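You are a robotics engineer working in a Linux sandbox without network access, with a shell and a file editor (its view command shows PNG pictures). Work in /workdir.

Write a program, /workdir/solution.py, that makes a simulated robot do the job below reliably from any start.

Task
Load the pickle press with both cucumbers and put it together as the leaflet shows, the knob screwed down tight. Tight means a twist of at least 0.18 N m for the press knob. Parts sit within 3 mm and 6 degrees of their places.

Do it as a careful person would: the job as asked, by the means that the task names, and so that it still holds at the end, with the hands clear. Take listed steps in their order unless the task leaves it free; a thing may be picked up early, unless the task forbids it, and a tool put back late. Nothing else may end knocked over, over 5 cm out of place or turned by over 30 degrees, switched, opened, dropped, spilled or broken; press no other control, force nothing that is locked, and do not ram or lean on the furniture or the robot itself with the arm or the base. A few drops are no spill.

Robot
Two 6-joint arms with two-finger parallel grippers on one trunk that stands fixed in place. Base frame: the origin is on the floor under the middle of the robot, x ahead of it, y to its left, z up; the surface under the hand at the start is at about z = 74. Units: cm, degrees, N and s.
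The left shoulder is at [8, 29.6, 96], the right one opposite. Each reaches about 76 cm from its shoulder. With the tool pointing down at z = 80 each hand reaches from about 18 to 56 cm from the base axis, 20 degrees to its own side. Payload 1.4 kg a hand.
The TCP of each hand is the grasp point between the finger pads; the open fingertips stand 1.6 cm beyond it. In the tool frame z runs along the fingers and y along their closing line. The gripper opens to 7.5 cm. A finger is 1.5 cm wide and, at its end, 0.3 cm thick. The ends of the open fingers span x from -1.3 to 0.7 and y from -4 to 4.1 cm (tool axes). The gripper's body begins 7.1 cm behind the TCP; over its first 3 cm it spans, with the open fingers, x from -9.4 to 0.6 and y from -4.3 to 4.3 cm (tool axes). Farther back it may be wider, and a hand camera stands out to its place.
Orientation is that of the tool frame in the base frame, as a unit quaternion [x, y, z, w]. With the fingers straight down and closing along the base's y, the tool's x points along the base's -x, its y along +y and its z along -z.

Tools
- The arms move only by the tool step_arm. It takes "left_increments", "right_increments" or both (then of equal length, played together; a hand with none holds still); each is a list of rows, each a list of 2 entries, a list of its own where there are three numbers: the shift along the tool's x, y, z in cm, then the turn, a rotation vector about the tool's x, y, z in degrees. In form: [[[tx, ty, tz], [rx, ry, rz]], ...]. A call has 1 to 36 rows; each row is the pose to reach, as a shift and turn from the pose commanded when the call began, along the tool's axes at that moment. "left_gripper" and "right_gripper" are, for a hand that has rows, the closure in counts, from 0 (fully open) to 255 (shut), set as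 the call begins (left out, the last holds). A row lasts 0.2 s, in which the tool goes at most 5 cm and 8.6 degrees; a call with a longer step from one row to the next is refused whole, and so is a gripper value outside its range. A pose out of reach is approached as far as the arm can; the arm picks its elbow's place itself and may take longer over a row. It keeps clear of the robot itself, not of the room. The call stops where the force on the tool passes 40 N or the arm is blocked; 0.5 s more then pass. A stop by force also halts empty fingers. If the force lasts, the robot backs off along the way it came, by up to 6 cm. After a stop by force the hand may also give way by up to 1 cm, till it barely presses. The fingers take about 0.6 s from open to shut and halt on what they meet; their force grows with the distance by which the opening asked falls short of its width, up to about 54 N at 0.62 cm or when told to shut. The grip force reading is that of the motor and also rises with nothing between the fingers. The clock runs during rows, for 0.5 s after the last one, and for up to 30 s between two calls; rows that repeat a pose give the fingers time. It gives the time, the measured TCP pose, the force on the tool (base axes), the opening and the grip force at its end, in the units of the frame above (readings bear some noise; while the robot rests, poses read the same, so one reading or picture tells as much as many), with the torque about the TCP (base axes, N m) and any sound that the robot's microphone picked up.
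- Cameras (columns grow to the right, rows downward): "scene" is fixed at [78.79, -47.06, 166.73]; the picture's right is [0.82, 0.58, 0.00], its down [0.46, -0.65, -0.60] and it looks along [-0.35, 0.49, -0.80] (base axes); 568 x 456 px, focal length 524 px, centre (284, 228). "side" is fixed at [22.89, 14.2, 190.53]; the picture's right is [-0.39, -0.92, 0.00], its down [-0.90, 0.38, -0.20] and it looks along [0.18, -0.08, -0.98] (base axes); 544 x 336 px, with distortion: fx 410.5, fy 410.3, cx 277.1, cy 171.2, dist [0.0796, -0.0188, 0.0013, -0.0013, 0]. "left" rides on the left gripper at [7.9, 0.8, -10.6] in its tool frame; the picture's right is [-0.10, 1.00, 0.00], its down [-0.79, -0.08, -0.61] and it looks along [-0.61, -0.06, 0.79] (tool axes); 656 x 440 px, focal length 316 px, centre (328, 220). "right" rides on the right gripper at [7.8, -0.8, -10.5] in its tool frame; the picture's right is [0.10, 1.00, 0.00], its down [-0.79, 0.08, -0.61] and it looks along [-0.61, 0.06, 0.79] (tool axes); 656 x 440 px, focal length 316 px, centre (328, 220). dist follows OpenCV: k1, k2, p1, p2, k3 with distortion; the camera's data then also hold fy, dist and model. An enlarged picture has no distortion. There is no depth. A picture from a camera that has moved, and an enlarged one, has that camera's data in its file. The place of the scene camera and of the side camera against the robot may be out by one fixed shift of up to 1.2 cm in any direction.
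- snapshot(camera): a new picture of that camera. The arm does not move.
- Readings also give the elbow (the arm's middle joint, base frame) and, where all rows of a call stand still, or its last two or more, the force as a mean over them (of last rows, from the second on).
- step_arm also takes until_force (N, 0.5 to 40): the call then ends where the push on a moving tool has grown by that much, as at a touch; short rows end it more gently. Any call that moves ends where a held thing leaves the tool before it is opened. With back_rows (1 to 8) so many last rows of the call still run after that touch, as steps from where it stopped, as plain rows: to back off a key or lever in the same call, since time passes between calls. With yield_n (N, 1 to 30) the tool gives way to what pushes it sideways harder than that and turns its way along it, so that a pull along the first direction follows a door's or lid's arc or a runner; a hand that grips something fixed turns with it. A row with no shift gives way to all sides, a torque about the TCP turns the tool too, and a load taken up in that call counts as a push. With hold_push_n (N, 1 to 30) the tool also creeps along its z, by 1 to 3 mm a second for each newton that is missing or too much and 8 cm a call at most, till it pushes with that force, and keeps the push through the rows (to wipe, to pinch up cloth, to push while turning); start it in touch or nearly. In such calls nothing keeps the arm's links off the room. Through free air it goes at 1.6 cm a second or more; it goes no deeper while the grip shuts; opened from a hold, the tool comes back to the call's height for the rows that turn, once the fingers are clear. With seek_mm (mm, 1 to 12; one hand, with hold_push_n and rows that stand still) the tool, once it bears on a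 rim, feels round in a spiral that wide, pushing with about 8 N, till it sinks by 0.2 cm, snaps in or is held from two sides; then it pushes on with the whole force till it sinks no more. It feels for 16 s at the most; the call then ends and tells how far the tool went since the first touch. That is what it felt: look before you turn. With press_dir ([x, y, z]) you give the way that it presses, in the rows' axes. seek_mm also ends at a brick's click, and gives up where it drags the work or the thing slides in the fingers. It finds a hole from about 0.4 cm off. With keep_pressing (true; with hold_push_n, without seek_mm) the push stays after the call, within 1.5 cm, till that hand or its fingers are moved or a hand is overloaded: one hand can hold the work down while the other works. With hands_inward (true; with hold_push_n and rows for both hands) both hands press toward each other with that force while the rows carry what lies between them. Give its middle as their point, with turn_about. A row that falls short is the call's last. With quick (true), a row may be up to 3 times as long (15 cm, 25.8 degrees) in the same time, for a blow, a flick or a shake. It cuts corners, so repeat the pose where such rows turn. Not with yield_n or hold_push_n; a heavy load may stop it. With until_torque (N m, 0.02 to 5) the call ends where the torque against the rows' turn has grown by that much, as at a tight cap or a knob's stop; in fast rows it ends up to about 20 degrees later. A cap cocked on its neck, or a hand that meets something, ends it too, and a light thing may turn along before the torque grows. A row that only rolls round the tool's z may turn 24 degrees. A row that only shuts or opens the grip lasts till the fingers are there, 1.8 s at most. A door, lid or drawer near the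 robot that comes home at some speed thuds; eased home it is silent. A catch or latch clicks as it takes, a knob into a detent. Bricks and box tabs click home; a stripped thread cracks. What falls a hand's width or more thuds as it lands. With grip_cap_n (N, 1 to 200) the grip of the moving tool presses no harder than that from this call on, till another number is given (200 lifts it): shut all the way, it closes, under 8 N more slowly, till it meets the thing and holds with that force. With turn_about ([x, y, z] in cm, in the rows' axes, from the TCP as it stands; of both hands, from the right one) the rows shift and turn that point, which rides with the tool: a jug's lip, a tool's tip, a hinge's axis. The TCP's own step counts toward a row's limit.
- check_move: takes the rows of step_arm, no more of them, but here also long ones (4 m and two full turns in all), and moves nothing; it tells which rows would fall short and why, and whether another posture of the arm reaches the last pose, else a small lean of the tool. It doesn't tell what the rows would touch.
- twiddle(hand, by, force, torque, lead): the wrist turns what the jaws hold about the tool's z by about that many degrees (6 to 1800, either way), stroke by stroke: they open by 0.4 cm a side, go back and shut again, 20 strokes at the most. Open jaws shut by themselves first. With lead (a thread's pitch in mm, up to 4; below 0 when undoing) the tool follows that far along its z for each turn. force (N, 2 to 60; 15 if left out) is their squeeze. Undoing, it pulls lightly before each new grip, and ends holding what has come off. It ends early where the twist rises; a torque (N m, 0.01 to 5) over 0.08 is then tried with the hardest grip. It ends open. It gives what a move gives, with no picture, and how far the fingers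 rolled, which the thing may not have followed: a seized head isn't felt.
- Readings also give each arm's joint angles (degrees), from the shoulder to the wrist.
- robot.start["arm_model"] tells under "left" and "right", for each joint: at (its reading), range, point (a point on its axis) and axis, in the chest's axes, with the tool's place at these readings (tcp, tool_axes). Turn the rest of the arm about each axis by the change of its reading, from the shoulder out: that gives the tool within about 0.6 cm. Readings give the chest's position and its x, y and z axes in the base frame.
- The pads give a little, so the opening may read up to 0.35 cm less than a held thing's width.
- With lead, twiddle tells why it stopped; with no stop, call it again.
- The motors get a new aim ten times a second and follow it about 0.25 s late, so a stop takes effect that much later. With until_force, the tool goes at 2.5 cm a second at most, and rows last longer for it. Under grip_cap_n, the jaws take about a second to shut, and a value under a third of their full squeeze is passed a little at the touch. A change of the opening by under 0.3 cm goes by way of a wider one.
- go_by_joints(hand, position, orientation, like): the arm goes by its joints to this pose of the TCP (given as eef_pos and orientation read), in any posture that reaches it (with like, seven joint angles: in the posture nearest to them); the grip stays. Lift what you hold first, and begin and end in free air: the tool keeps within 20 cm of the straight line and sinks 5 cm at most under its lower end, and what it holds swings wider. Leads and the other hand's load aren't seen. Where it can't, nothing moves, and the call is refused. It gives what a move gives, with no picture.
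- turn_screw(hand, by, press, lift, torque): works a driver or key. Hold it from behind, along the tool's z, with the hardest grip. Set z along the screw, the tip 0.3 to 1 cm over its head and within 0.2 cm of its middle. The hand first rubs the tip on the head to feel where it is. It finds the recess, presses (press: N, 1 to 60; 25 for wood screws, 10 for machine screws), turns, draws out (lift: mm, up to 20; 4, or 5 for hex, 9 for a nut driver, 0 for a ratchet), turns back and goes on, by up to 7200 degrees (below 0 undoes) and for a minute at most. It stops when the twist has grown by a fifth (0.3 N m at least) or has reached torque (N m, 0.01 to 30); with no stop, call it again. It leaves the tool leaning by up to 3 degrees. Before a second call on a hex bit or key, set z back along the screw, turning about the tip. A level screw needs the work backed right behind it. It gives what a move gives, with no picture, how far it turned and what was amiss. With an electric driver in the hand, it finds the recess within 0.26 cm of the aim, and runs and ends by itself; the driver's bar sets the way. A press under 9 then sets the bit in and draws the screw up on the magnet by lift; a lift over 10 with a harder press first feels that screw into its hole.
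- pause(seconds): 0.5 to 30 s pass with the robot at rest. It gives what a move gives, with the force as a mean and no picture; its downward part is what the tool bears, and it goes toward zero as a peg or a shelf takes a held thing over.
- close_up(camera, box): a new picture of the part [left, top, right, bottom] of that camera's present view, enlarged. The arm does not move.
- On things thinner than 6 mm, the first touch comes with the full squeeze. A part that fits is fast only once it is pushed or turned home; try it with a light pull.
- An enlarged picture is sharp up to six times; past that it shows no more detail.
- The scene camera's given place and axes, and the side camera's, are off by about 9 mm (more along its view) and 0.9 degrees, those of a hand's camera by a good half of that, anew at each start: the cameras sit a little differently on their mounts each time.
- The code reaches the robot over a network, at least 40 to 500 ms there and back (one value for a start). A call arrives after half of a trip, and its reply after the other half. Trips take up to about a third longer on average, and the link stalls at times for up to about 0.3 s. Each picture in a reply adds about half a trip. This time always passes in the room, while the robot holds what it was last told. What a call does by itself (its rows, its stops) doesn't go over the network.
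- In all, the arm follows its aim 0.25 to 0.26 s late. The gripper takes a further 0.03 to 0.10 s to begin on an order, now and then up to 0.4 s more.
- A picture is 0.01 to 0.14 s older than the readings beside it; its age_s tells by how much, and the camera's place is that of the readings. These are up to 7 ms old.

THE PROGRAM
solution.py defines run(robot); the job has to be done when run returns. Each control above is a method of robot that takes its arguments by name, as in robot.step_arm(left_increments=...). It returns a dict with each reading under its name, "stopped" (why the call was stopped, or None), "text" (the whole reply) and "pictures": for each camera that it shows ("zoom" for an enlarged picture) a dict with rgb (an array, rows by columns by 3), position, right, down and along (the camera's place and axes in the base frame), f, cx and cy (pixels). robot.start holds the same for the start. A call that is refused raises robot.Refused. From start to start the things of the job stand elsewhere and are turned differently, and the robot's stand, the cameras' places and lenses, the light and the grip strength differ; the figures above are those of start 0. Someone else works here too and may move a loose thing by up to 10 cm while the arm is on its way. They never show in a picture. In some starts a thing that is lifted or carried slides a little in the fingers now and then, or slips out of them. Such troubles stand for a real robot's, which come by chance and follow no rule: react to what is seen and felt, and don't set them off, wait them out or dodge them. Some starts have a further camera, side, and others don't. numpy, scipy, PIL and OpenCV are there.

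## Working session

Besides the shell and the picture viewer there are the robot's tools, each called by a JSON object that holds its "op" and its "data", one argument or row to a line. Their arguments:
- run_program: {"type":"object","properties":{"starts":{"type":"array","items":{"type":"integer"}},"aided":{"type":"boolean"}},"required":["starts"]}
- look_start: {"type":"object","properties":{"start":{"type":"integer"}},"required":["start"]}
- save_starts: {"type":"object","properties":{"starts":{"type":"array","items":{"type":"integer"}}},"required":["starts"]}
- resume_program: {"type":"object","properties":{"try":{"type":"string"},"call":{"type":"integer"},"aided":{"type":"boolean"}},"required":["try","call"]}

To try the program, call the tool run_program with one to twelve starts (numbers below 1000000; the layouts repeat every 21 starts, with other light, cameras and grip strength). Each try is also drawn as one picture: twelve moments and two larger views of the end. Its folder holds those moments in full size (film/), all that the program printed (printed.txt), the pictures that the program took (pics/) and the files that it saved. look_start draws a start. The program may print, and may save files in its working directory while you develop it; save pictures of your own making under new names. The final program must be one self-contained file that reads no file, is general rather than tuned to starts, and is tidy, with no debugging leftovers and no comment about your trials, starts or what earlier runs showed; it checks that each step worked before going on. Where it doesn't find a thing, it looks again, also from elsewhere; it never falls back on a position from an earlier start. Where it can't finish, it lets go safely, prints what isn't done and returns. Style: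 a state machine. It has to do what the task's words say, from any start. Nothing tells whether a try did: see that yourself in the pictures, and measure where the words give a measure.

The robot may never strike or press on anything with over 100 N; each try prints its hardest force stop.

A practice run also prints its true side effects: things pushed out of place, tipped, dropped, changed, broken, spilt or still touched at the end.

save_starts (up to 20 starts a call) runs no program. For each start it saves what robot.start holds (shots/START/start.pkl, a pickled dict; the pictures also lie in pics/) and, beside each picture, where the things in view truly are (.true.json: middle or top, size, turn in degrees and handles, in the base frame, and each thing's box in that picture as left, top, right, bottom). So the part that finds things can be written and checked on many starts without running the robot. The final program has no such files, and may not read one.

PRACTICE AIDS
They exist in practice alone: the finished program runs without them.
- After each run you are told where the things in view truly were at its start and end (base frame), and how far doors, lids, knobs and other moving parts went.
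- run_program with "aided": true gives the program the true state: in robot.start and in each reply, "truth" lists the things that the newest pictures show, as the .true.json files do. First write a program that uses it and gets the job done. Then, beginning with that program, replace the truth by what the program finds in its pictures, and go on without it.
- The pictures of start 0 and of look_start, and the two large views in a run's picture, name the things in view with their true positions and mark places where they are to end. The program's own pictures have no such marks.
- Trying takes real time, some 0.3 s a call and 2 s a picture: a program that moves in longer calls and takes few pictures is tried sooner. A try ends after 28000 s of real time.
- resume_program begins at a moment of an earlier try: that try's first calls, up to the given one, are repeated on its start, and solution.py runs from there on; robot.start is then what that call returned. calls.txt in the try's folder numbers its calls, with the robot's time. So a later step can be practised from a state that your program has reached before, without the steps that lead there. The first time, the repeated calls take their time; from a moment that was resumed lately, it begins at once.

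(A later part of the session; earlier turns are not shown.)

```bash
cd /workdir && wc -l src/* && cat src/k_job.py
```

```text
    97 src/a_base.py
    70 src/b_view.py
   188 src/c_models.py
   148 src/d_fit.py
   362 src/e_arm.py
    56 src/f_calib.py
   222 src/g_parts.py
   211 src/h_eyes.py
   197 src/i_plan.py
    73 src/j_moves.py
   678 src/k_job.py
  2302 total


# ---------------------------------------------------------------- the job

SURVEY_POSES = [((28, 20, 102), -25, 14), ((32, 16, 99), -70, 8), ((30, 36, 102), 12, 12)]
FURTHER_POSES = [((42, 42, 100), 20, 22), ((44, 22, 100), -10, 22), ((38, 6, 100), -40, 18), ((22, 28, 96), 0, 0)]
STROKE = 95.0
UPRIGHT_REACH = 42.0
TIGHT_TWIST = 0.28
MOST_STEPS = 300
MOST_TROUBLES = 12
MOST_HOLD_TROUBLES = 2
MOST_MISFITS = 8


class Job:
    """The state machine.  Each state is a method that does one step, checks it and returns the next state."""

    def __init__(self, robot):
        self.link = Link(robot)
        self.arms = list(self.link.arms.values())
        self.eyes = Eyes(self.link)
        self.parts = make_parts()
        self.tub, self.knob = self.parts[0], self.parts[-1]
        self.wanted, self.bare = self.parts, None
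        self.arm = self.part = self.held = self.pick_pose = self.turn = None
        self.tub_known = False
        self.spots, self.knob_gaps, self.twists = [], [], []
        self.tight = False
        self.troubles = self.hold_troubles = 0

    def run(self, state=None):
        state = state or self.survey
        for _ in range(MOST_STEPS):
            if state is None or self.troubles > MOST_TROUBLES:
                break
            note("STATE", state.__name__, self.part and self.part.name, self.arm and self.arm.side)
            keep_state(self, state)
            try:
                state = state()
            except (Trouble, ValueError, cv2.error) as trouble:
                note("TROUBLE", trouble)
                print("trouble:", trouble)
                self.troubles += 1
                state = self.recover
        self.withdraw()
        self.report()

    def other(self, arm):
        return self.arms[arm is self.arms[0]]

    def nearest_arm(self, part):
        return min(self.arms, key=lambda arm: arm.reach_to(part.frame[:3, 3]))

    def obstacles(self, part, in_tub):
        """Points of all that the hand must keep off while it handles this part inside or outside the tub."""
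        points = [self.tub.rim()] + [other.points() for other in self.parts[1:] if other is not part and not other.fitted]
        if part is not self.tub and not (in_tub and part.on_post):
            points += [self.tub.post()] + ([] if in_tub else [self.tub.top()])
        return np.vstack(points)

    def look_alikes(self, part):
        return [other.frame for other in self.parts if other.foot and part.foot and other is not part]

    # -- finding things

    def survey(self):
        """Look the table over, from further stations if need be, till the arms are calibrated and all is found."""
        eyes, first = self.eyes, self.bare is None
        fixed = {camera: picture for camera, picture in self.link.start["pictures"].items()
                 if camera not in self.link.arms}
        views = [] if self.troubles else [eyes.view_of(*entry) for entry in fixed.items()]
        for stations in (SURVEY_POSES, FURTHER_POSES):
            for arm in self.arms:
                park(self.other(arm))
                for station in stations:
                    travel(arm, own_side(arm, *station))
                    views.append(eyes.survey(arm, self.parts) if first else eyes.snapshot(arm.side))
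            if self.troubles or stations is FURTHER_POSES:
                park(self.arms[-1])
                views += [eyes.snapshot(camera) for camera in fixed]
            for view in views:
                eyes.refresh(view)
                if first and not view.posture:
                    eyes.align(view, self.parts)
            missing = [part for part in self.wanted if not self.locate(part, views)]
            if not missing and (stations is FURTHER_POSES or min(map(eyes.calibration.count, self.arms)) > 2):
                if first:
                    self.bare = bare_table(views) | footprint(self.tub, self.tub.frame, 1.2)
                return self.choose_step
        raise Trouble(f"the {missing[0].name} was not found")

    def locate(self, part, views):
        """Put the part at the place where the views show it best; tells whether they do."""
        taken = [frame for frame in self.look_alikes(part) if frame is not None]
        places = [p for p in likely_places(views, part) if all(norm((p - t)[:2, 3]) > 2.5 for t in taken)]
        if places:
            part.frame = min(places, key=lambda place: sum(norm((place - old)[:2, 3]) < 2.5 for old in part.refuted))
        return bool(places)

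    def offset(self, part):
        """The step from the part's seat to the part, in the tub's axes."""
        step = difference(inv(self.tub.frame) @ part.frame, part.seat)
        step[5] = wrap(step[5], 180) if part.period == 180 else 0.0
        return step

    def settle(self, part):
        """Work out what the part rests on.  That also gives a cucumber's height, which shows badly in pictures."""
        if part is self.tub:
            part.grip_height = 9.5 if "sleeve" in part.contents else 7.6
            return
        step = self.offset(part)
        part.in_tub = np.all(np.abs(part.seat[:2, 3] + step[:2]) < self.tub.half_size)
        part.on_post = not part.foot and norm(step[:2]) < 1.2
        part.at_seat = norm(step[:2]) < 1.6 and abs(step[5]) < 15 and not part.askew
        if part.foot and not part.askew:
            on_table = part.handled and not part.in_tub and self.bare[footprint(part, part.frame)].mean() > 0.7
            part.frame[2, 3] = TABLE_Z + part.foot + (0 if on_table else TRAY_FLOOR)
            part.grip_height = 0.55 if part.in_tub else 0.35

    def choose_step(self):
        tub = self.tub
        waiting = [part for part in self.parts[1:] if not part.fitted]
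        if not waiting or waiting[0].misfits > MOST_MISFITS:
            return None
        reach = self.nearest_arm(tub).reach_to(tub.frame[:3, 3])
        if reach > UPRIGHT_REACH + (1.0 if tub.contents else 0.0) and "knob" not in tub.contents:
            self.part, self.tub_known = tub, False
            return self.approach
        if not self.tub_known:
            self.part = tub
            return self.study_tub
        self.part = waiting[0]
        return self.approach

    def study_tub(self):
        """Look at the tub from all sides with both hands, which calibrates the arms where it matters.

        A last look with the first hand shows whether the tub has stayed in place meanwhile.
        """
        tub, sightings = self.tub, self.eyes.calibration.sightings
        earlier, seen = len(sightings), 0
        for self.arm in self.arms[::-1]:
            park(self.other(self.arm))
            for distance, swing, tilt in ((30, 0, 0), (27, 50, 15), (32, 0, 35), (27, -50, 15)):
                look_at(self.arm, apply(tub.frame, 4 * UP), distance, swing, tilt)
                seen += self.eyes.sight(self.arm, tub, study=True)
        park(self.arm)
        self.arm = self.other(self.arm)
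        look_at(self.arm, apply(tub.frame, 4 * UP), 32, 0, 25)
        if seen < 5 or not self.eyes.sight(self.arm, tub) or tub.mark is None:
            del sightings[earlier:]
            raise Trouble("the hands do not agree where the tub is")
        note("errors", *[arm.errors.round(2) for arm in self.arms])
        self.tub_known = True
        return self.choose_step

    # -- fetching a part

    def tub_spots(self):
        """Free places for the tub where a hand can stand upright over it, the handiest first."""
        reach = np.array([np.linalg.norm(MAP_CELLS - arm.chain.base[:2], axis=2) for arm in self.arms])
        base = (np.where(reach.min(axis=0) < UPRIGHT_REACH - 1.5, 0, np.inf)
                + 0.12 * np.maximum(reach - UPRIGHT_REACH + 2, 0).sum(axis=0)
                + 0.2 * np.maximum(30 - reach.min(axis=0), 0)
                + 0.02 * np.linalg.norm(MAP_CELLS - self.tub.frame[:2, 3], axis=2))
        spots = []
        for turn in (0, -20, 20, -45, 45, -70, 70, 90):
            gaps = free_spots(self.bare, self.parts, self.tub, turn)
            costs = base + np.where(gaps > 0, 0.5 * np.maximum(2.5 - gaps, 0) ** 2, np.inf) + abs(turn) / 40
            cell = np.unravel_index(costs.argmin(), costs.shape)
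            if costs[cell] < np.inf:
                spots.append((costs[cell], pose([*MAP_CELLS[cell], TABLE_Z], rot_z(yaw_of(self.tub.frame) + turn))))
        return [frame for _, frame in sorted(spots, key=FIRST)]

    def staging_spots(self, part):
        """Free places from which a hand that reaches the tub can take the part over."""
        taker = giver = self.nearest_arm(part)
        if not part.toppled and giver.reach_to(self.tub.frame[:3, 3]) > UPRIGHT_REACH:
            taker = self.nearest_arm(self.tub)
        take, give = (np.linalg.norm(MAP_CELLS - arm.chain.base[:2], axis=2) for arm in (taker, giver))
        gaps = free_spots(self.bare, self.parts, part)
        costs = (np.where((gaps > 0.5) & (take < UPRIGHT_REACH + 1) & (take > 22) & (give > 22), 0, np.inf)
                 + 0.2 * np.maximum(3 - gaps, 0) ** 2 + 0.1 * np.maximum(give - 44, 0) + 0.03 * np.abs(take - 36)
                 + sum(0.5 * footprint(self.tub, self.tub.frame, margin) for margin in (4, 6, 8, 10))
                 + 5 * footprint(part, part.frame, 3))
        spots = []
        while len(spots) < 6 and costs.min() < np.inf:
            place = MAP_CELLS[np.unravel_index(costs.argmin(), costs.shape)]
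            spots.append(pose([*place, TABLE_Z + part.foot], rot_z(yaw_of(part.frame))))
            costs[np.linalg.norm(MAP_CELLS - place, axis=2) < 5] = np.inf
        return spots

    def plan(self):
        """Choose the arm and the hold, and places to set the part down if it cannot go straight to the press."""
        part = self.part
        options, direct = pick_options(self.arms, part, self.obstacles(part, part.in_tub), self.tub), None
        if part is not self.tub and not part.toppled:
            most_reach = UPRIGHT_REACH + 1 if part is self.knob and not part.at_seat else np.inf
            fit = [(cost, arm, held) for cost, arm, held in options
                   if tilt_of(held) < part.most_tilt + 1 and arm.reach_to(self.tub.frame[:3, 3]) <= most_reach]
            cost, arm, held = plan_carry(fit, part, self.tub.frame @ part.seat, self.obstacles(part, True))
            direct = (arm, held, []) if cost < np.inf else None
            if direct and (cost < 6 or part.at_seat or part.staged > 1):
                return direct
        spots = self.tub_spots() if part is self.tub else [] if part.at_seat else self.staging_spots(part)
        for index, spot in enumerate(spots):
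            cost, arm, held = plan_carry(options, part, spot, self.obstacles(part, False))
            if cost < np.inf:
                return arm, held, spots[index:]
        if direct:
            return direct
        raise Trouble(f"no hand can get at the {part.name}")

    def approach(self):
        """Bring the open fingers just short of the part, looking twice on the way."""
        part = self.part
        self.settle(part)
        self.arm, self.held, self.spots = self.plan()
        arm, planned = self.arm, part.frame
        note("  plan", arm.side, "tilt", round(tilt_of(self.held)), self.held[:3, 3].round(1), self.spots and fs(self.spots[0]))
        park(self.other(arm))
        arm.set_opening(FULL_OPENING, rows=1)
        for back, allowed in ((LOOK_BACK, 2.0), (4.5 if part is self.tub else 3.2, 0.8)):
            tool = backed(part.frame @ inv(self.held), back)
            if clearance(tool, FULL_OPENING, self.obstacles(part, part.in_tub)) < 0.8:
                arm.set_opening(wide_opening(part))
            arm.follow(route(arm, tool) if back == LOOK_BACK else arm.line_path(arm.frame, tool, 6.0))
            behind = part is not self.tub and not part.in_tub and self.tub.hides(part, apply(tool, arm.mount[:3, 3]))
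            if not self.eyes.sight(arm, part, self.tub.rim() if behind else None, self.look_alikes(part)):
                raise Trouble(f"the {part.name} is not where it was")
            if not part.period and max(lean_of(part.frame), lean_of(planned)) < TOPPLED:
                part.frame[:3, :3] = planned[:3, :3]
            step = difference(part.frame, planned)
            if norm(step[:2]) > allowed or norm(step[3:]) > 10:
                return self.choose_step
            self.settle(part)
            if part.at_seat and part.period == 180:
                self.tub.frame = part.frame @ inv(planned) @ self.tub.frame
            planned = part.frame
        return self.grasp

    def grasp(self):
        """Close the fingers on the part; aim anew if they miss, and higher if they close on something beside it."""
        arm, part = self.arm, self.part
        tool = aim = part.frame @ inv(self.held)
        for attempt in range(3):
            arm.set_opening(wide_opening(part))
            if attempt:
                arm.line_to(backed(aim, 3.2), free=False)
            arm.home_in(backed(aim, 3.2), aim)
            miss = apply(arm.frame, PAD) - apply(tool, PAD)
            note("  grasp miss", miss.round(2))
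            if norm(miss) > 0.4 + 0.15 * attempt:
                aim = shifted(aim, -0.25 * unit(miss))
                continue
            arm.squeeze(part.force)
            note("  gripped", arm.opening, DEV["reply"][arm.side + "_grip_force"])
            if arm.opening < part.width - 0.5:
                break
            if arm.opening < part.width + 0.45:
                return self.lift
            tool, aim = shifted(tool, 0.25 * UP), shifted(aim, 0.25 * UP)
        raise Trouble(f"the fingers did not close on the {part.name}")

    def lift(self):
        """Take the part up; one that only needs setting right stays where it is."""
        arm, part = self.arm, self.part
        part.mark, part.handled, part.askew = None, True, False
        arm.holding, self.hold_troubles, self.pick_pose = True, 0, arm.frame
        self.held = inv(arm.frame) @ part.frame
        self.held[1, 3] -= apply(self.held, part.middle)[1]
        if part.at_seat:
            self.feel_hold(close=True)
            self.turn = pose(rotation=rot_z(yaw_of(inv(self.tub.frame) @ part.frame) - self.offset(part)[5]))
            return self.bed if part.foot else self.regrip if part is self.knob else self.lower
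        rise(arm)
        self.tub.contents.pop(part.name, None)
        with suppress(Trouble):
            self.feel_hold()
        return self.deliver

    def deliver(self):
        if self.spots:
            return self.set_down
        return self.load if self.part.foot else self.mount

    def feel_hold(self, close=False):
        """See how the part lies in the fingers; tells whether it has slid.

        Close to the tub, whose edges may mislead, only a marked slide counts.
< truncated lines 305-397 >
...      arm, seat = self.arm, self.part.seat[2, 3]
        self.tub.mark = None
        if not self.part.at_seat:
            self.choose_turn()
        tips = apply(inv(self.tub.frame) @ self.tool_at(seat), np.vstack(hand_pieces(3.4)))[:, 2].min()
        bottom = seat + max(RIB_TOP + 0.25 - tips, -0.1)
        if self.part.at_seat:
            arm.dip(self.height() - bottom - 1.0)
        else:
            arm.home_in(self.tool_at(self.height()), arm.poised(self.tool_at(bottom), 0.6))
        arm.trim(self.tool_at(bottom), self.held[:3, 3], 0.06, 5)
        for _ in range(2):
            if self.height() > bottom + 0.12:
                arm.dip(self.height() - bottom)
        note("  down", fs(inv(self.tub.frame) @ arm.frame @ self.held), rel("cucumber"), tr("tub"), round(bottom, 2))
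        self.let_go(0.4)
        return self.check

    def mount(self):
        """Bring the held part's bore right over the post.  A wide part hides the tub, so the other hand looks."""
        arm, part, tub = self.arm, self.part, self.tub
        self.choose_turn()
        looker = self.other(arm) if part.wide else arm
        travel(arm, self.tool_at(POST_TOP + 4.0))
        self.feel_hold()
        before, frame = tub.frame, arm.frame @ self.held
        in_sight = looker is arm or look_at(looker, apply(tub.frame, 7 * UP), 32, wrap(40 * self.hold_troubles, 120), 35,
                                            np.vstack(arm.bodies() + [part.points(frame)]), [(frame, part.half_size)])
        moved = in_sight and self.sight_tub(looker, arm)
        note("  RELATIVE", part.name, "old", fs(inv(before) @ arm.frame @ self.held), "new", fs(inv(tub.frame) @ arm.frame @ self.held), rel(part.name))
        park(self.other(arm))
        if moved:
            return self.mount
        if looker is not arm:
            tub.frame = nudged(before, difference(tub.frame, before) / 2)
        tub.mark = None
        arm.home_in(arm.frame, arm.poised(self.tool_at(part.entry), 0.8))
        if self.feel_hold(close=True):
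            arm.line_to(arm.poised(self.tool_at(part.entry), 0.8), 1.5, free=False)
        return self.enter

    def enter(self):
        """Get the held part over the end of what it goes onto; if it lands on that end, try all round."""
        arm, entry = self.arm, self.part.entry
        for shift in np.vstack([(0, 0), circle(0.35 + 0.25 * self.hold_troubles, 5 + 3 * self.hold_troubles)[0][:, :2]]):
            if shift.any():
                arm.dip(self.height() - entry - 0.9)
            arm.trim(self.tool_at(entry, shift), self.held[:3, 3], 0.07, 4)
            note("  over post", fs(inv(self.tub.frame) @ arm.frame @ self.held), rel(self.part.name), tr("tub"))
            arm.dip(self.height() - entry + 0.3)
            if self.part is not self.knob:
                if self.work_down(entry - 1.3, entry - 0.6, (0, 0.3), shift):
                    return self.lower
            elif self.work_down(THREAD_TOP - 0.6, THREAD_TOP + 0.14 + 0.06 * self.hold_troubles, (0, 0.3), shift):
                return self.start_thread
        raise Trouble(f"the {self.part.name} does not go onto the post")

    def work_down(self, goal, enough, widths, shift=(0, 0)):
        """Push the held part down toward the goal, wiggling it by these widths; tells whether it got far enough."""
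        arm = self.arm
        for width in widths:
            if self.feel_hold(close=True):
                arm.line_to(self.tool_at(self.height() + 0.3, shift), 1.0, free=False)
            elif width:
                level = max(goal, self.height() - 0.8)
                wiggle = [self.tool_at(level, shift + width * np.sin(phase / 2) * rot_z(115 * phase)[:2, 0],
                                       8 * width * np.sin(phase)) for phase in np.linspace(0, 2 * np.pi, 25)]
                arm.follow([arm.joints_for(frame) for frame in wiggle], free=False)
            arm.line_to(self.tool_at(goal, shift), 1.5, free=False)
            note("  lowered", width, fs(inv(self.tub.frame) @ arm.frame @ self.held), rel(self.part.name), tr("tub"))
            if self.height() < enough:
                return True
        return False

    def lower(self):
        """Slide the held part down to its seat."""
        bottom = self.part.seat[2, 3]
        if not self.work_down(bottom - 0.5, bottom + 0.3, (0, 0.2, 0.35, 0.55)):
            raise Trouble(f"the {self.part.name} does not go down the post")
        self.let_go(0.8)
        return self.check

    def check(self):
        """See whether the part just put in sits in its place; laying one cucumber may also have shifted the other."""
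        arm, tub = self.arm, self.tub
        park(self.other(arm))
        tub.contents[self.part.name] = self.part
        look_at(arm, apply(tub.frame, 4 * UP), 26, wrap(40 * self.part.mishaps, 120))
        self.sight_tub(arm)
        for part in [part for part in tub.contents.values() if part is self.part or part.foot and self.part.foot]:
            height = part.frame[2, 3] - tub.frame[2, 3] if part is self.knob else part.seat[2, 3]
            part.frame, part.fitted = tub.frame @ pose([*part.seat[:2, 3], height]), False
            if not self.eyes.sight(arm, part, others=self.look_alikes(part)):
                self.part = tub.contents.pop(part.name)
                raise Trouble(f"the {part.name} is not in its place")
            step = self.offset(part)
            if part.foot:
                part.fitted = norm(step[:2]) < min(0.18 + 0.02 * part.misfits, 0.3) and abs(step[5]) < 5
            else:
                part.fitted = norm(step[:3]) < 0.4 and abs(step[5]) < 5 and (self.tight or part is not self.knob)
            part.misfits += not part.fitted
            note("  CHECK", part.name, part.fitted, step.round(2), rel(part.name.split()[-1]))
        return self.choose_step

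    # -- screwing the knob down

    def start_thread(self):
        """Give the held knob its first half turn."""
        self.knob.frame = self.tub.frame @ pose(self.height() * UP)
        self.arm.holding = False
        self.turn_knob(-STROKE, 3.0)
        return self.regrip

    def roll(self):
        """How far the hand over the knob is turned back from pointing away from its arm."""
        return wrap(bearing(-self.arm.frame[:3, 0]) - bearing(self.knob.frame[:3, 3] - self.arm.chain.base))

    def turn_knob(self, roll, press=0.0, step=6.5, **options):
        """Roll the hand about the knob's axis, bearing down on it with the force press."""
        arm, now = self.arm, self.roll()
        axis = pose(self.knob.frame[:3, 3])
        start = arm.frame if press else self.over_knob(now)
        path = [arm.joints_for(axis @ pose(rotation=rot_z(turn)) @ inv(axis) @ start)
                for turn in np.linspace(0, roll - now, int(abs(roll - now) / step) + 2)[1:]]
        arm.follow(path, free=not press, push=[arm.bearing_down(joints, press) for joints in path], **options)

    def over_knob(self, roll):
        point = apply(self.knob.frame, self.knob.grip_height * UP)
        return pose(point, tool_axes(bearing(point - self.arm.chain.base) + roll, 0)) @ pose(-PAD)

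    def sight_knob(self):
        """Find the press and the knob on it; gives how far the knob is from its seat."""
        self.sight_tub(self.arm)
        if not self.eyes.sight(self.arm, self.knob):
            raise Trouble("the knob does not show on the post")
        return apply(inv(self.tub.frame), self.knob.frame[:3, 3]) - self.knob.seat[:3, 3]

    def regrip(self):
        """Open the fingers, turn the hand back, see how far the knob has come, and grip it again.

        A press that has wandered toward the end of the arm's reach is drawn back by its knob.
        """
        arm, gaps = self.arm, self.knob_gaps
        self.tub.contents["knob"], self.tight = self.knob, False
        arm.relax()
        arm.set_opening(FULL_OPENING)
        self.turn_knob(STROKE)
        gaps.append(self.sight_knob()[2])
        note("  knob", round(gaps[-1], 2), rel("knob"), tr("tub"))
        if len(gaps) > 5 and gaps[-6] - gaps[-1] < 0.12:
            gaps.clear()
            raise Trouble("the knob does not go down the thread")
        if norm(difference(self.over_knob(STROKE), arm.frame)[:3]) > 0.3:
            arm.line_to(self.over_knob(STROKE), 1.0)
        arm.squeeze(self.knob.force)
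        note("  regripped", arm.opening, difference(self.over_knob(STROKE), arm.frame).round(2))
        if abs(arm.opening - self.knob.width) > 0.8:
            raise Trouble("the fingers did not close on the knob")
        if arm.reach_to(self.knob.frame[:3, 3]) > UPRIGHT_REACH + 2.5:
            inward = 2.0 * unit((arm.chain.base - self.knob.frame[:3, 3]) * [1, 1, 0])
            arm.line_to(shifted(arm.frame, inward), 2.0, free=False)
            self.knob.frame, self.tub.frame = shifted(self.knob.frame, inward), shifted(self.tub.frame, inward)
        return self.tighten

    def tighten(self):
        """One stroke on the knob, bit by bit, till the twist stands well over that of the free thread.

        Near the end the hand bears down harder, so that the table keeps the tub from turning along.
        """
        near, extra = self.knob_gaps[-1] < 0.15, np.zeros(3)
        for roll in np.linspace(STROKE, -STROKE, 22 if near else 5)[1:]:
            press = (8.0 if near else 3.0) + 25 * max(extra[-1], 0)
            self.turn_knob(roll, press, 3.0 if near else 6.5)
            self.twists.append(self.arm.torque[2])
            extra = np.r_[extra[1:], self.twists[-1] - np.median(self.twists)]
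            self.tight = extra[-1] > TIGHT_TWIST or extra.min() > 0.8 * TIGHT_TWIST
            if self.tight:
                note("  twists", np.array(self.twists[-(21 if near else 4):]), rel("knob"), tr("tub"))
                self.let_go(1.2)
                note("  FINAL", *[rel(n) for n in ("knob", "lid", "sleeve", "plate", "cucumber")])
                return self.check
        note("  twists", np.array(self.twists[-(21 if near else 4):]), rel("knob"), tr("tub"))
        return self.regrip

    # -- after a trouble

    def recover(self):
        """Take the hand up and clear, then go on with what it still holds, or look for what was lost."""
        for arm in self.arms:
            if not arm.command_known:
                arm.regain_command()
        arm, part = self.arm, self.part
        if arm is None:
            return self.survey
        part.mishaps += 1
        arm.relax()
        if not arm.holding:
            if self.pick_pose is not None:
                lost_at, self.pick_pose = arm.frame @ self.held, None
                part.frame = pose([*lost_at[:2, 3], TABLE_Z + TRAY_FLOOR / 2 + part.foot], rot_z(yaw_of(lost_at)))
            self.draw_back()
            return self.look_again
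        if part.at_seat:
            return self.put_back
        rise(arm)
        park(self.other(arm))
        self.hold_troubles += 1
        if self.hold_troubles > MOST_HOLD_TROUBLES:
            return self.put_back
        return self.deliver

    def draw_back(self):
        """Take the empty hand away from whatever lies between its fingers."""
        arm = self.arm
        arm.set_opening(max(arm.opening, min(arm.opening + 1.2, wide_opening(self.part))))
        rise(arm)
        arm.set_opening(FULL_OPENING)

    def put_back(self):
        """Set the held part down where it was picked up, to begin afresh."""
        if not self.part.at_seat:
            travel(self.arm, shifted(self.pick_pose, 3.0 * UP))
        self.arm.line_to(self.pick_pose, 2.0, free=False)
        frame = self.part.frame
        self.let_go(0.5 if self.part.in_tub else 1.0)
        self.part.frame = frame
        return self.look_again

    def look_again(self):
        """Look for the part where it was last seen and on the tub; failing that, all over the table."""
        part, tub = self.part, self.tub
        note("LOOK AGAIN", part.name, tr(part.name.split()[-1]))
        part.mark, part.askew = None, False
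        park(self.other(self.arm))
        ways = [self.look_at_place]
        if part is not tub and part.handled:
            beyond = np.max(np.abs(apply(inv(tub.frame), part.frame[:3, 3])[:2]) - tub.half_size)
            ways.insert(0 if beyond < part.half_size[1] + 3 else 1, self.look_on_tub)
        if not any(way() for way in ways):
            part.refuted.append(part.frame)
            self.wanted = [part]
            return self.survey
        self.settle(part)
        return self.check if part.at_seat and self.offset(part)[2] < 0.4 and self.tub_known else self.choose_step

    def look_at_place(self):
        """Look for the part round its last place, from two sides; tells whether it is there."""
        part = self.part
        for distance, swing in ((28, 0), (36, 40)):
            part.fallen = bool(part.rests) and (swing > 0 or part.frame[2, 3] < TABLE_Z + 5)
            look_at(self.arm, part.frame[:3, 3], distance, swing)
            if self.eyes.sight(self.arm, part, others=self.look_alikes(part)):
                return True
        return False

    def look_on_tub(self):
        """Look for the part in, on and against the tub, from two sides; tells whether it is there."""
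        part, tub, views = self.part, self.tub, []
        for swing, tilt in ((-40, 0), (40, 30)):
            look_at(self.arm, apply(tub.frame, 5 * UP), 30, swing * (-1) ** part.mishaps, tilt)
            views.append(self.eyes.close_up(self.arm, tub.rim(), part.half_size[0] + 1))
        fits = [fit for fit in fits_about(views, part, tub.frame[:3, 3]) if fit.good(0.55)
                and all(norm((fit.frame - other)[:3, 3]) > 1.5 for other in self.look_alikes(part))]
        if fits:
            frame = max(fits, key=Fit.merit).frame
            note_fit("on tub", views[0], part.outline, max(fits, key=Fit.merit))
            note_fit("on tub", views[1], part.outline, max(fits, key=Fit.merit))
            part.askew = lean_of(frame) > 6 or (part.foot > 0 and frame[2, 3] > TABLE_Z + 2 * part.foot)
            part.frame, part.fallen = frame if part.askew else levelled(frame), False
        return bool(fits)

    # -- the end

    def withdraw(self):
        """Put down whatever is still held, and take both hands away."""
        if self.arm and self.arm.holding:
            with suppress(Trouble):
                self.put_back()
        if self.arm and not self.arm.holding:
            with suppress(Trouble):
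                self.arm.relax()
                self.draw_back()
        for arm in self.arms:
            with suppress(Trouble):
                park(arm)

    def report(self):
        undone = [f"the {part.name} is not in its place" for part in self.parts[1:] if not part.fitted]
        if not self.tight:
            undone.append("the knob is not tight")
        print("not done: " + "; ".join(undone) if undone else "done: the press is loaded and screwed tight")


def run(robot):
    Job(robot).run()
```

```bash
cd /workdir && cat tmp/t_drop.py; cat resume.sh; cat build.sh; cat dev/debug.py; cat final.py; cat sum.sh
```

```text
def test(job, name):
    for k in (4, 6):
        job.part = part = job.parts[k]
        st = job.approach
        while st.__name__ != "deliver":
            st = st()
            if st.__name__ == "choose_step": st = job.approach
        arm = job.arm
        at = (arm.frame @ job.held)[:3, 3]
        arm.set_opening(FULL_OPENING, rows=12)
        for d, sw in ((28, 0), (24, 40), (34, -40)):
            look_at(arm, np.r_[at[:2], 75], d, sw)
            job.eyes.snapshot(arm.side)
            t = DEV["truth"][part.name]
            job.eyes.close_up(arm, np.array([t["centre"]]), 4.5)
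        print(part.name, "dropped at", at.round(1), DEV["truth"][part.name], DEV["calls"])
    keep_state(job, job.choose_step)
#!/bin/bash
# usage: resume.sh state.pkl [test file defining test(job, name)]
cd /workdir; ./build.sh $2 >/dev/null
python3 - "$1" "$2" >> solution.py <<'F'
import sys,zlib,base64
print("BLOB=%r"%base64.b64encode(zlib.compress(open(sys.argv[1],'rb').read())))
print("def run(robot):\n    job,name=load_state(robot,BLOB)\n    "+("test(job,name)" if sys.argv[2] else "job.run(getattr(job,name))"))
F
python3 -m py_compile solution.py; ls -la solution.py
#!/bin/bash
# usage: build.sh [test file]
cd /workdir; cat src/[a-y]_*.py dev/debug.py "$@" > solution.py; python3 -m py_compile solution.py && wc -l solution.py

# ---- development only
import pickle, time
np.set_printoptions(suppress=True, linewidth=200)
DEV = dict(calls=0, truth={}, clock=0, log=None, pics=0, reply=None)
def count_call(): DEV["calls"] += 1
def keep_truth(r):
    DEV["clock"] = r.get("clock", DEV["clock"])
    if "clock" in r: DEV["reply"] = r
    extra = [l for l in r["text"].split("\n") if "sound" in l.lower() or "heard" in l.lower()]
    if extra: note("SOUND", extra)
    cs = [t for t in r.get("truth") or [] if t["name"] == "cucumber"]
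    if len(cs) == 2: DEV["truth"]["cucumbers"] = cs
    for t in r.get("truth") or []:
        n = t["name"] if "tray" in t["name"] else t["name"].split()[-1]
        if n != "cucumber": DEV["truth"][n] = t
def tpose(t):
    return pose(t["centre"] if t["name"] == "cucumber" else t["centre"][:2] + [t["foot_top_z"][0]], rot_z(t["yaw"]))
def tr(n):
    t = DEV["truth"].get("cucumbers" if n == "cucumber" else n)
    return None if t is None else [(x["centre"], x["yaw"], x["tilt"], x["foot_top_z"][0]) for x in (t if isinstance(t, list) else [t])]
def fs(T): return f"{T[:3,3].round(2)} y{yaw_of(T):.1f} l{lean_of(T):.1f}"
def note(*a):
    if DEV["log"] is None: DEV["log"] = open("notes.txt", "w")
    print(DEV["calls"], f"{DEV['clock']:.0f}s", *a, file=DEV["log"], flush=True)
def note_fit(tag, view, outline, fit):
    im = view.rgb[:, :, ::-1].copy()
    if outline is not None:
        px = projected_outline(view, outline, fit.frame)[2]
        for u, s in zip(px, view.shows(px)):
            if np.abs(u).max() < 5000: cv2.circle(im, tuple((u * 8).round().astype(int)), 8, (255, 0, 255) if s else (255, 128, 0), -1, cv2.LINE_AA, 3)
        note("  fit", tag, fs(fit.frame), f"m{fit.match:.2f} v{fit.in_view:.2f}", fit.spread.round(2))
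    DEV["pics"] += 1
    cv2.imwrite(f"v{DEV['calls']:04d}_{DEV['pics']:03d}_{tag.replace(' ', '_')}.jpg", im)
def note_view(view):
    with open("views.pkl", "ab") as f:
        pickle.dump(dict(call=DEV["calls"], camera=view.camera, posture=view.posture, frame=view.frame, f=view.f, centre=view.centre, gain=view.gain, hidden=cv2.imencode(".png", view.hidden)[1], jpg=cv2.imencode(".jpg", view.rgb, [1, 97])[1], truth=dict(DEV["truth"])), f)
def rel(n):
    t = DEV["truth"].get("cucumbers" if n == "cucumber" else n)
    if t is None or "tub" not in DEV["truth"]: return None
    return [fs(inv(tpose(DEV["truth"]["tub"])) @ tpose(x)) + f" t{x['tilt']}" for x in (t if isinstance(t, list) else [t])]
class _P(pickle.Pickler):
    def persistent_id(self, o):
        if o is DEV.get("robot") and o is not None: return "robot"
        if callable(o) and globals().get(getattr(o, "__name__", "")) is o: return "g:" + o.__name__
class _U(pickle.Unpickler):
    def persistent_load(self, p): return DEV["robot"] if p == "robot" else globals()[p[2:]]
def _flat(o, seen):
    return o
def keep_state(job, state):
    DEV["robot"] = job.link.robot
    start = job.link.start
    job.link.start = dict(start, pictures={k: dict(v, rgb=np.zeros(v["rgb"].shape[:2] + (0,), np.uint8)) for k, v in start["pictures"].items()})
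    try:
        with open(f"s{DEV['calls']:04d}_{state.__name__}.pkl", "wb") as f: _P(f).dump((job, state.__name__, DEV["calls"], DEV["truth"]))
    except Exception as e: note("no state", e)
    job.link.start = start
def load_state(robot, blob):
    import io, base64, zlib
    DEV["robot"] = robot
    job, name, DEV["calls"], DEV["truth"] = _U(io.BytesIO(zlib.decompress(base64.b64decode(blob)))).load()
    return job, name
_load_state = load_state
def load_state(robot, blob):
    job, name = _load_state(robot, blob)
    for old, new in zip(job.parts, make_parts()):
        for k, v in vars(new).items():
            if k not in ("frame", "mark", "handled", "fitted", "contents", "in_tub", "on_post", "at_seat", "refuted", "mishaps", "misfits", "staged", "fallen", "askew") or not hasattr(old, k): setattr(old, k, v)
    return job, name
def note_move(arm, was, path, aims, free):
    with open("moves.txt", "a") as f:
        print(DEV["calls"], arm.side, len(path), int(free), "at", path[-1].round(1), "step", (path[-1] - was).round(2), "lead", (aims[-1] - path[-1]).round(2), "off", (arm.joints - path[-1]).round(2), file=f)
    with open("moves.pkl", "ab") as f:
        pickle.dump(dict(call=DEV["calls"], side=arm.side, was=was, path=np.array(path), aims=np.array(aims), free=free, end=arm.joints, holding=arm.holding), f)
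import glob,re,ast,sys
src="".join(open(f).read() for f in sorted(glob.glob('/workdir/src/[a-y]_*.py')))
out=[l for l in src.split("\n") if not re.match(r'\s*(note\w*\(|count_call\(|keep_truth\(|keep_state\(|if slid: note|was = self\.joints)',l)]
s="\n".join(out).replace('''    def run(self, state=None):
        state = state or self.survey
''','''    def run(self):
        state = self.survey
''')
ast.parse(s)
open(sys.argv[1] if len(sys.argv)>1 else '/workdir/solution.py','w').write(s)
print(len(s.split("\n")),"lines; long:",[i+1 for i,l in enumerate(s.split("\n")) if len(l)>120])
#!/bin/bash
# usage: sum.sh runprefix
for d in /workdir/runs/$1*; do echo "== $(basename $d)"; grep -E "TROUBLE|STOP|CHECK.*False|SOUND|FINAL|LOOK AGAIN|lowered 0\.[0-9]|SLID" $d/notes.txt | sed -E "s/ l0.0//g; s/ +/ /g" | cut -c1-${2:-230}; done
```

```bash
cd /workdir && sed -n 300,400p src/k_job.py
```

```text
        slid = norm(step[:3]) > 0.33 or (part.period == 180 and norm(step[3:]) > 1.6)
        if slid or not (part.foot or close):
            self.held = held
        if slid: note("  SLID", step.round(2))
        return slid

    def let_go(self, gap):
        """Open the fingers and draw them away; a cucumber first comes to rest between them, so it doesn't roll."""
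        arm, part = self.arm, self.part
        part.frame, self.pick_pose = levelled(arm.frame @ self.held), None
        note("  before release", fs(arm.frame @ self.held), tr(part.name.split()[-1]), "tub", tr("tub"))
        arm.relax()
        if part.foot:
            arm.set_opening(part.width + 0.35, rows=6)
        arm.set_opening(part.width + 2 * gap, rows=4)
        note("  opened", rel(part.name.split()[-1]), "tub", tr("tub"))
        rise(arm)
        arm.set_opening(FULL_OPENING, rows=1)

    def set_down(self):
        """Stand the held part on a free place of the table; if it doesn't get down there, go on to the next."""
        arm, part = self.arm, self.part
        for spot in self.spots[:3]:
            _, turn = best_placement(arm, part, self.held, spot, self.obstacles(part, False))
            if turn is None:
                continue
            target = spot @ turn
            travel(arm, shifted(target @ inv(self.held), 2.0 * UP))
            with suppress(Trouble):
                self.feel_hold()
            arm.line_to(shifted(target @ inv(self.held), -0.3 * UP), 2.0, free=False)
            note("  set down", (arm.frame @ self.held - target)[:3, 3].round(2))
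            if (arm.frame @ self.held - target)[2, 3] < 0.7:
                break
            rise(arm)
        else:
            raise Trouble(f"the {part.name} cannot be set down as it is held")
        righting = part.toppled
        self.let_go(1.0)
        part.staged += not righting
        return self.look_again if righting else self.choose_step

    # -- building the press

    def sight_tub(self, arm, holder=None):
        """Find the tub with the arm's camera, past what the holder holds; tells whether it has moved."""
        before = self.tub.frame
        cover = holder and self.part.points(holder.frame @ self.held)
        self.tub_known = self.eyes.sight(arm, self.tub, cover)
        if not self.tub_known:
            raise Trouble("the tub is not where it was")
        step = difference(self.tub.frame, before)
        return norm(step[:2]) > 0.8 or abs(step[5]) > 4

    def choose_turn(self):
        """Choose which way round the held part goes onto its seat."""
        part = self.part
        _, self.turn = best_placement(self.arm, part, self.held, self.tub.frame @ part.seat, self.obstacles(part, True))
        if self.turn is None:
            self.hold_troubles = MOST_HOLD_TROUBLES
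            raise Trouble(f"the {part.name} cannot go into the press as it is held")

    def tool_at(self, height, shift=(0, 0), turn=0.0):
        """The tool pose that holds the part over its seat, that high above the tub's foot."""
        place = pose([*(self.part.seat[:2, 3] + shift), height], rot_z(turn))
        return self.tub.frame @ place @ self.turn @ inv(self.held)

    def height(self):
        """How high the held part is above the tub's foot."""
        return (inv(self.tub.frame) @ self.arm.frame @ self.held)[2, 3]

    def load(self):
        """Bring the held cucumber over its place, looking at the tub twice on the way down."""
        self.choose_turn()
        travel(self.arm, self.tool_at(POST_TOP + 2.2))
        if self.sight_tub(self.arm, self.arm):
            return self.load
        self.feel_hold()
        self.arm.line_to(self.tool_at(7.7), 6.0)
        self.feel_hold(close=True)
        return self.load if self.sight_tub(self.arm, self.arm) else self.bed

    def bed(self):
        """Lay the held cucumber down beside the post, keeping the fingertips above the ribs of the tub's floor."""
        arm, seat = self.arm, self.part.seat[2, 3]
        self.tub.mark = None
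        if not self.part.at_seat:
            self.choose_turn()
        tips = apply(inv(self.tub.frame) @ self.tool_at(seat), np.vstack(hand_pieces(3.4)))[:, 2].min()
        bottom = seat + max(RIB_TOP + 0.25 - tips, -0.1)
        if self.part.at_seat:
            arm.dip(self.height() - bottom - 1.0)
        else:
            arm.home_in(self.tool_at(self.height()), arm.poised(self.tool_at(bottom), 0.6))
        arm.trim(self.tool_at(bottom), self.held[:3, 3], 0.06, 5)
        for _ in range(2):
            if self.height() > bottom + 0.12:
                arm.dip(self.height() - bottom)
        note("  down", fs(inv(self.tub.frame) @ arm.frame @ self.held), rel("cucumber"), tr("tub"), round(bottom, 2))
        self.let_go(0.4)
        return self.check
```

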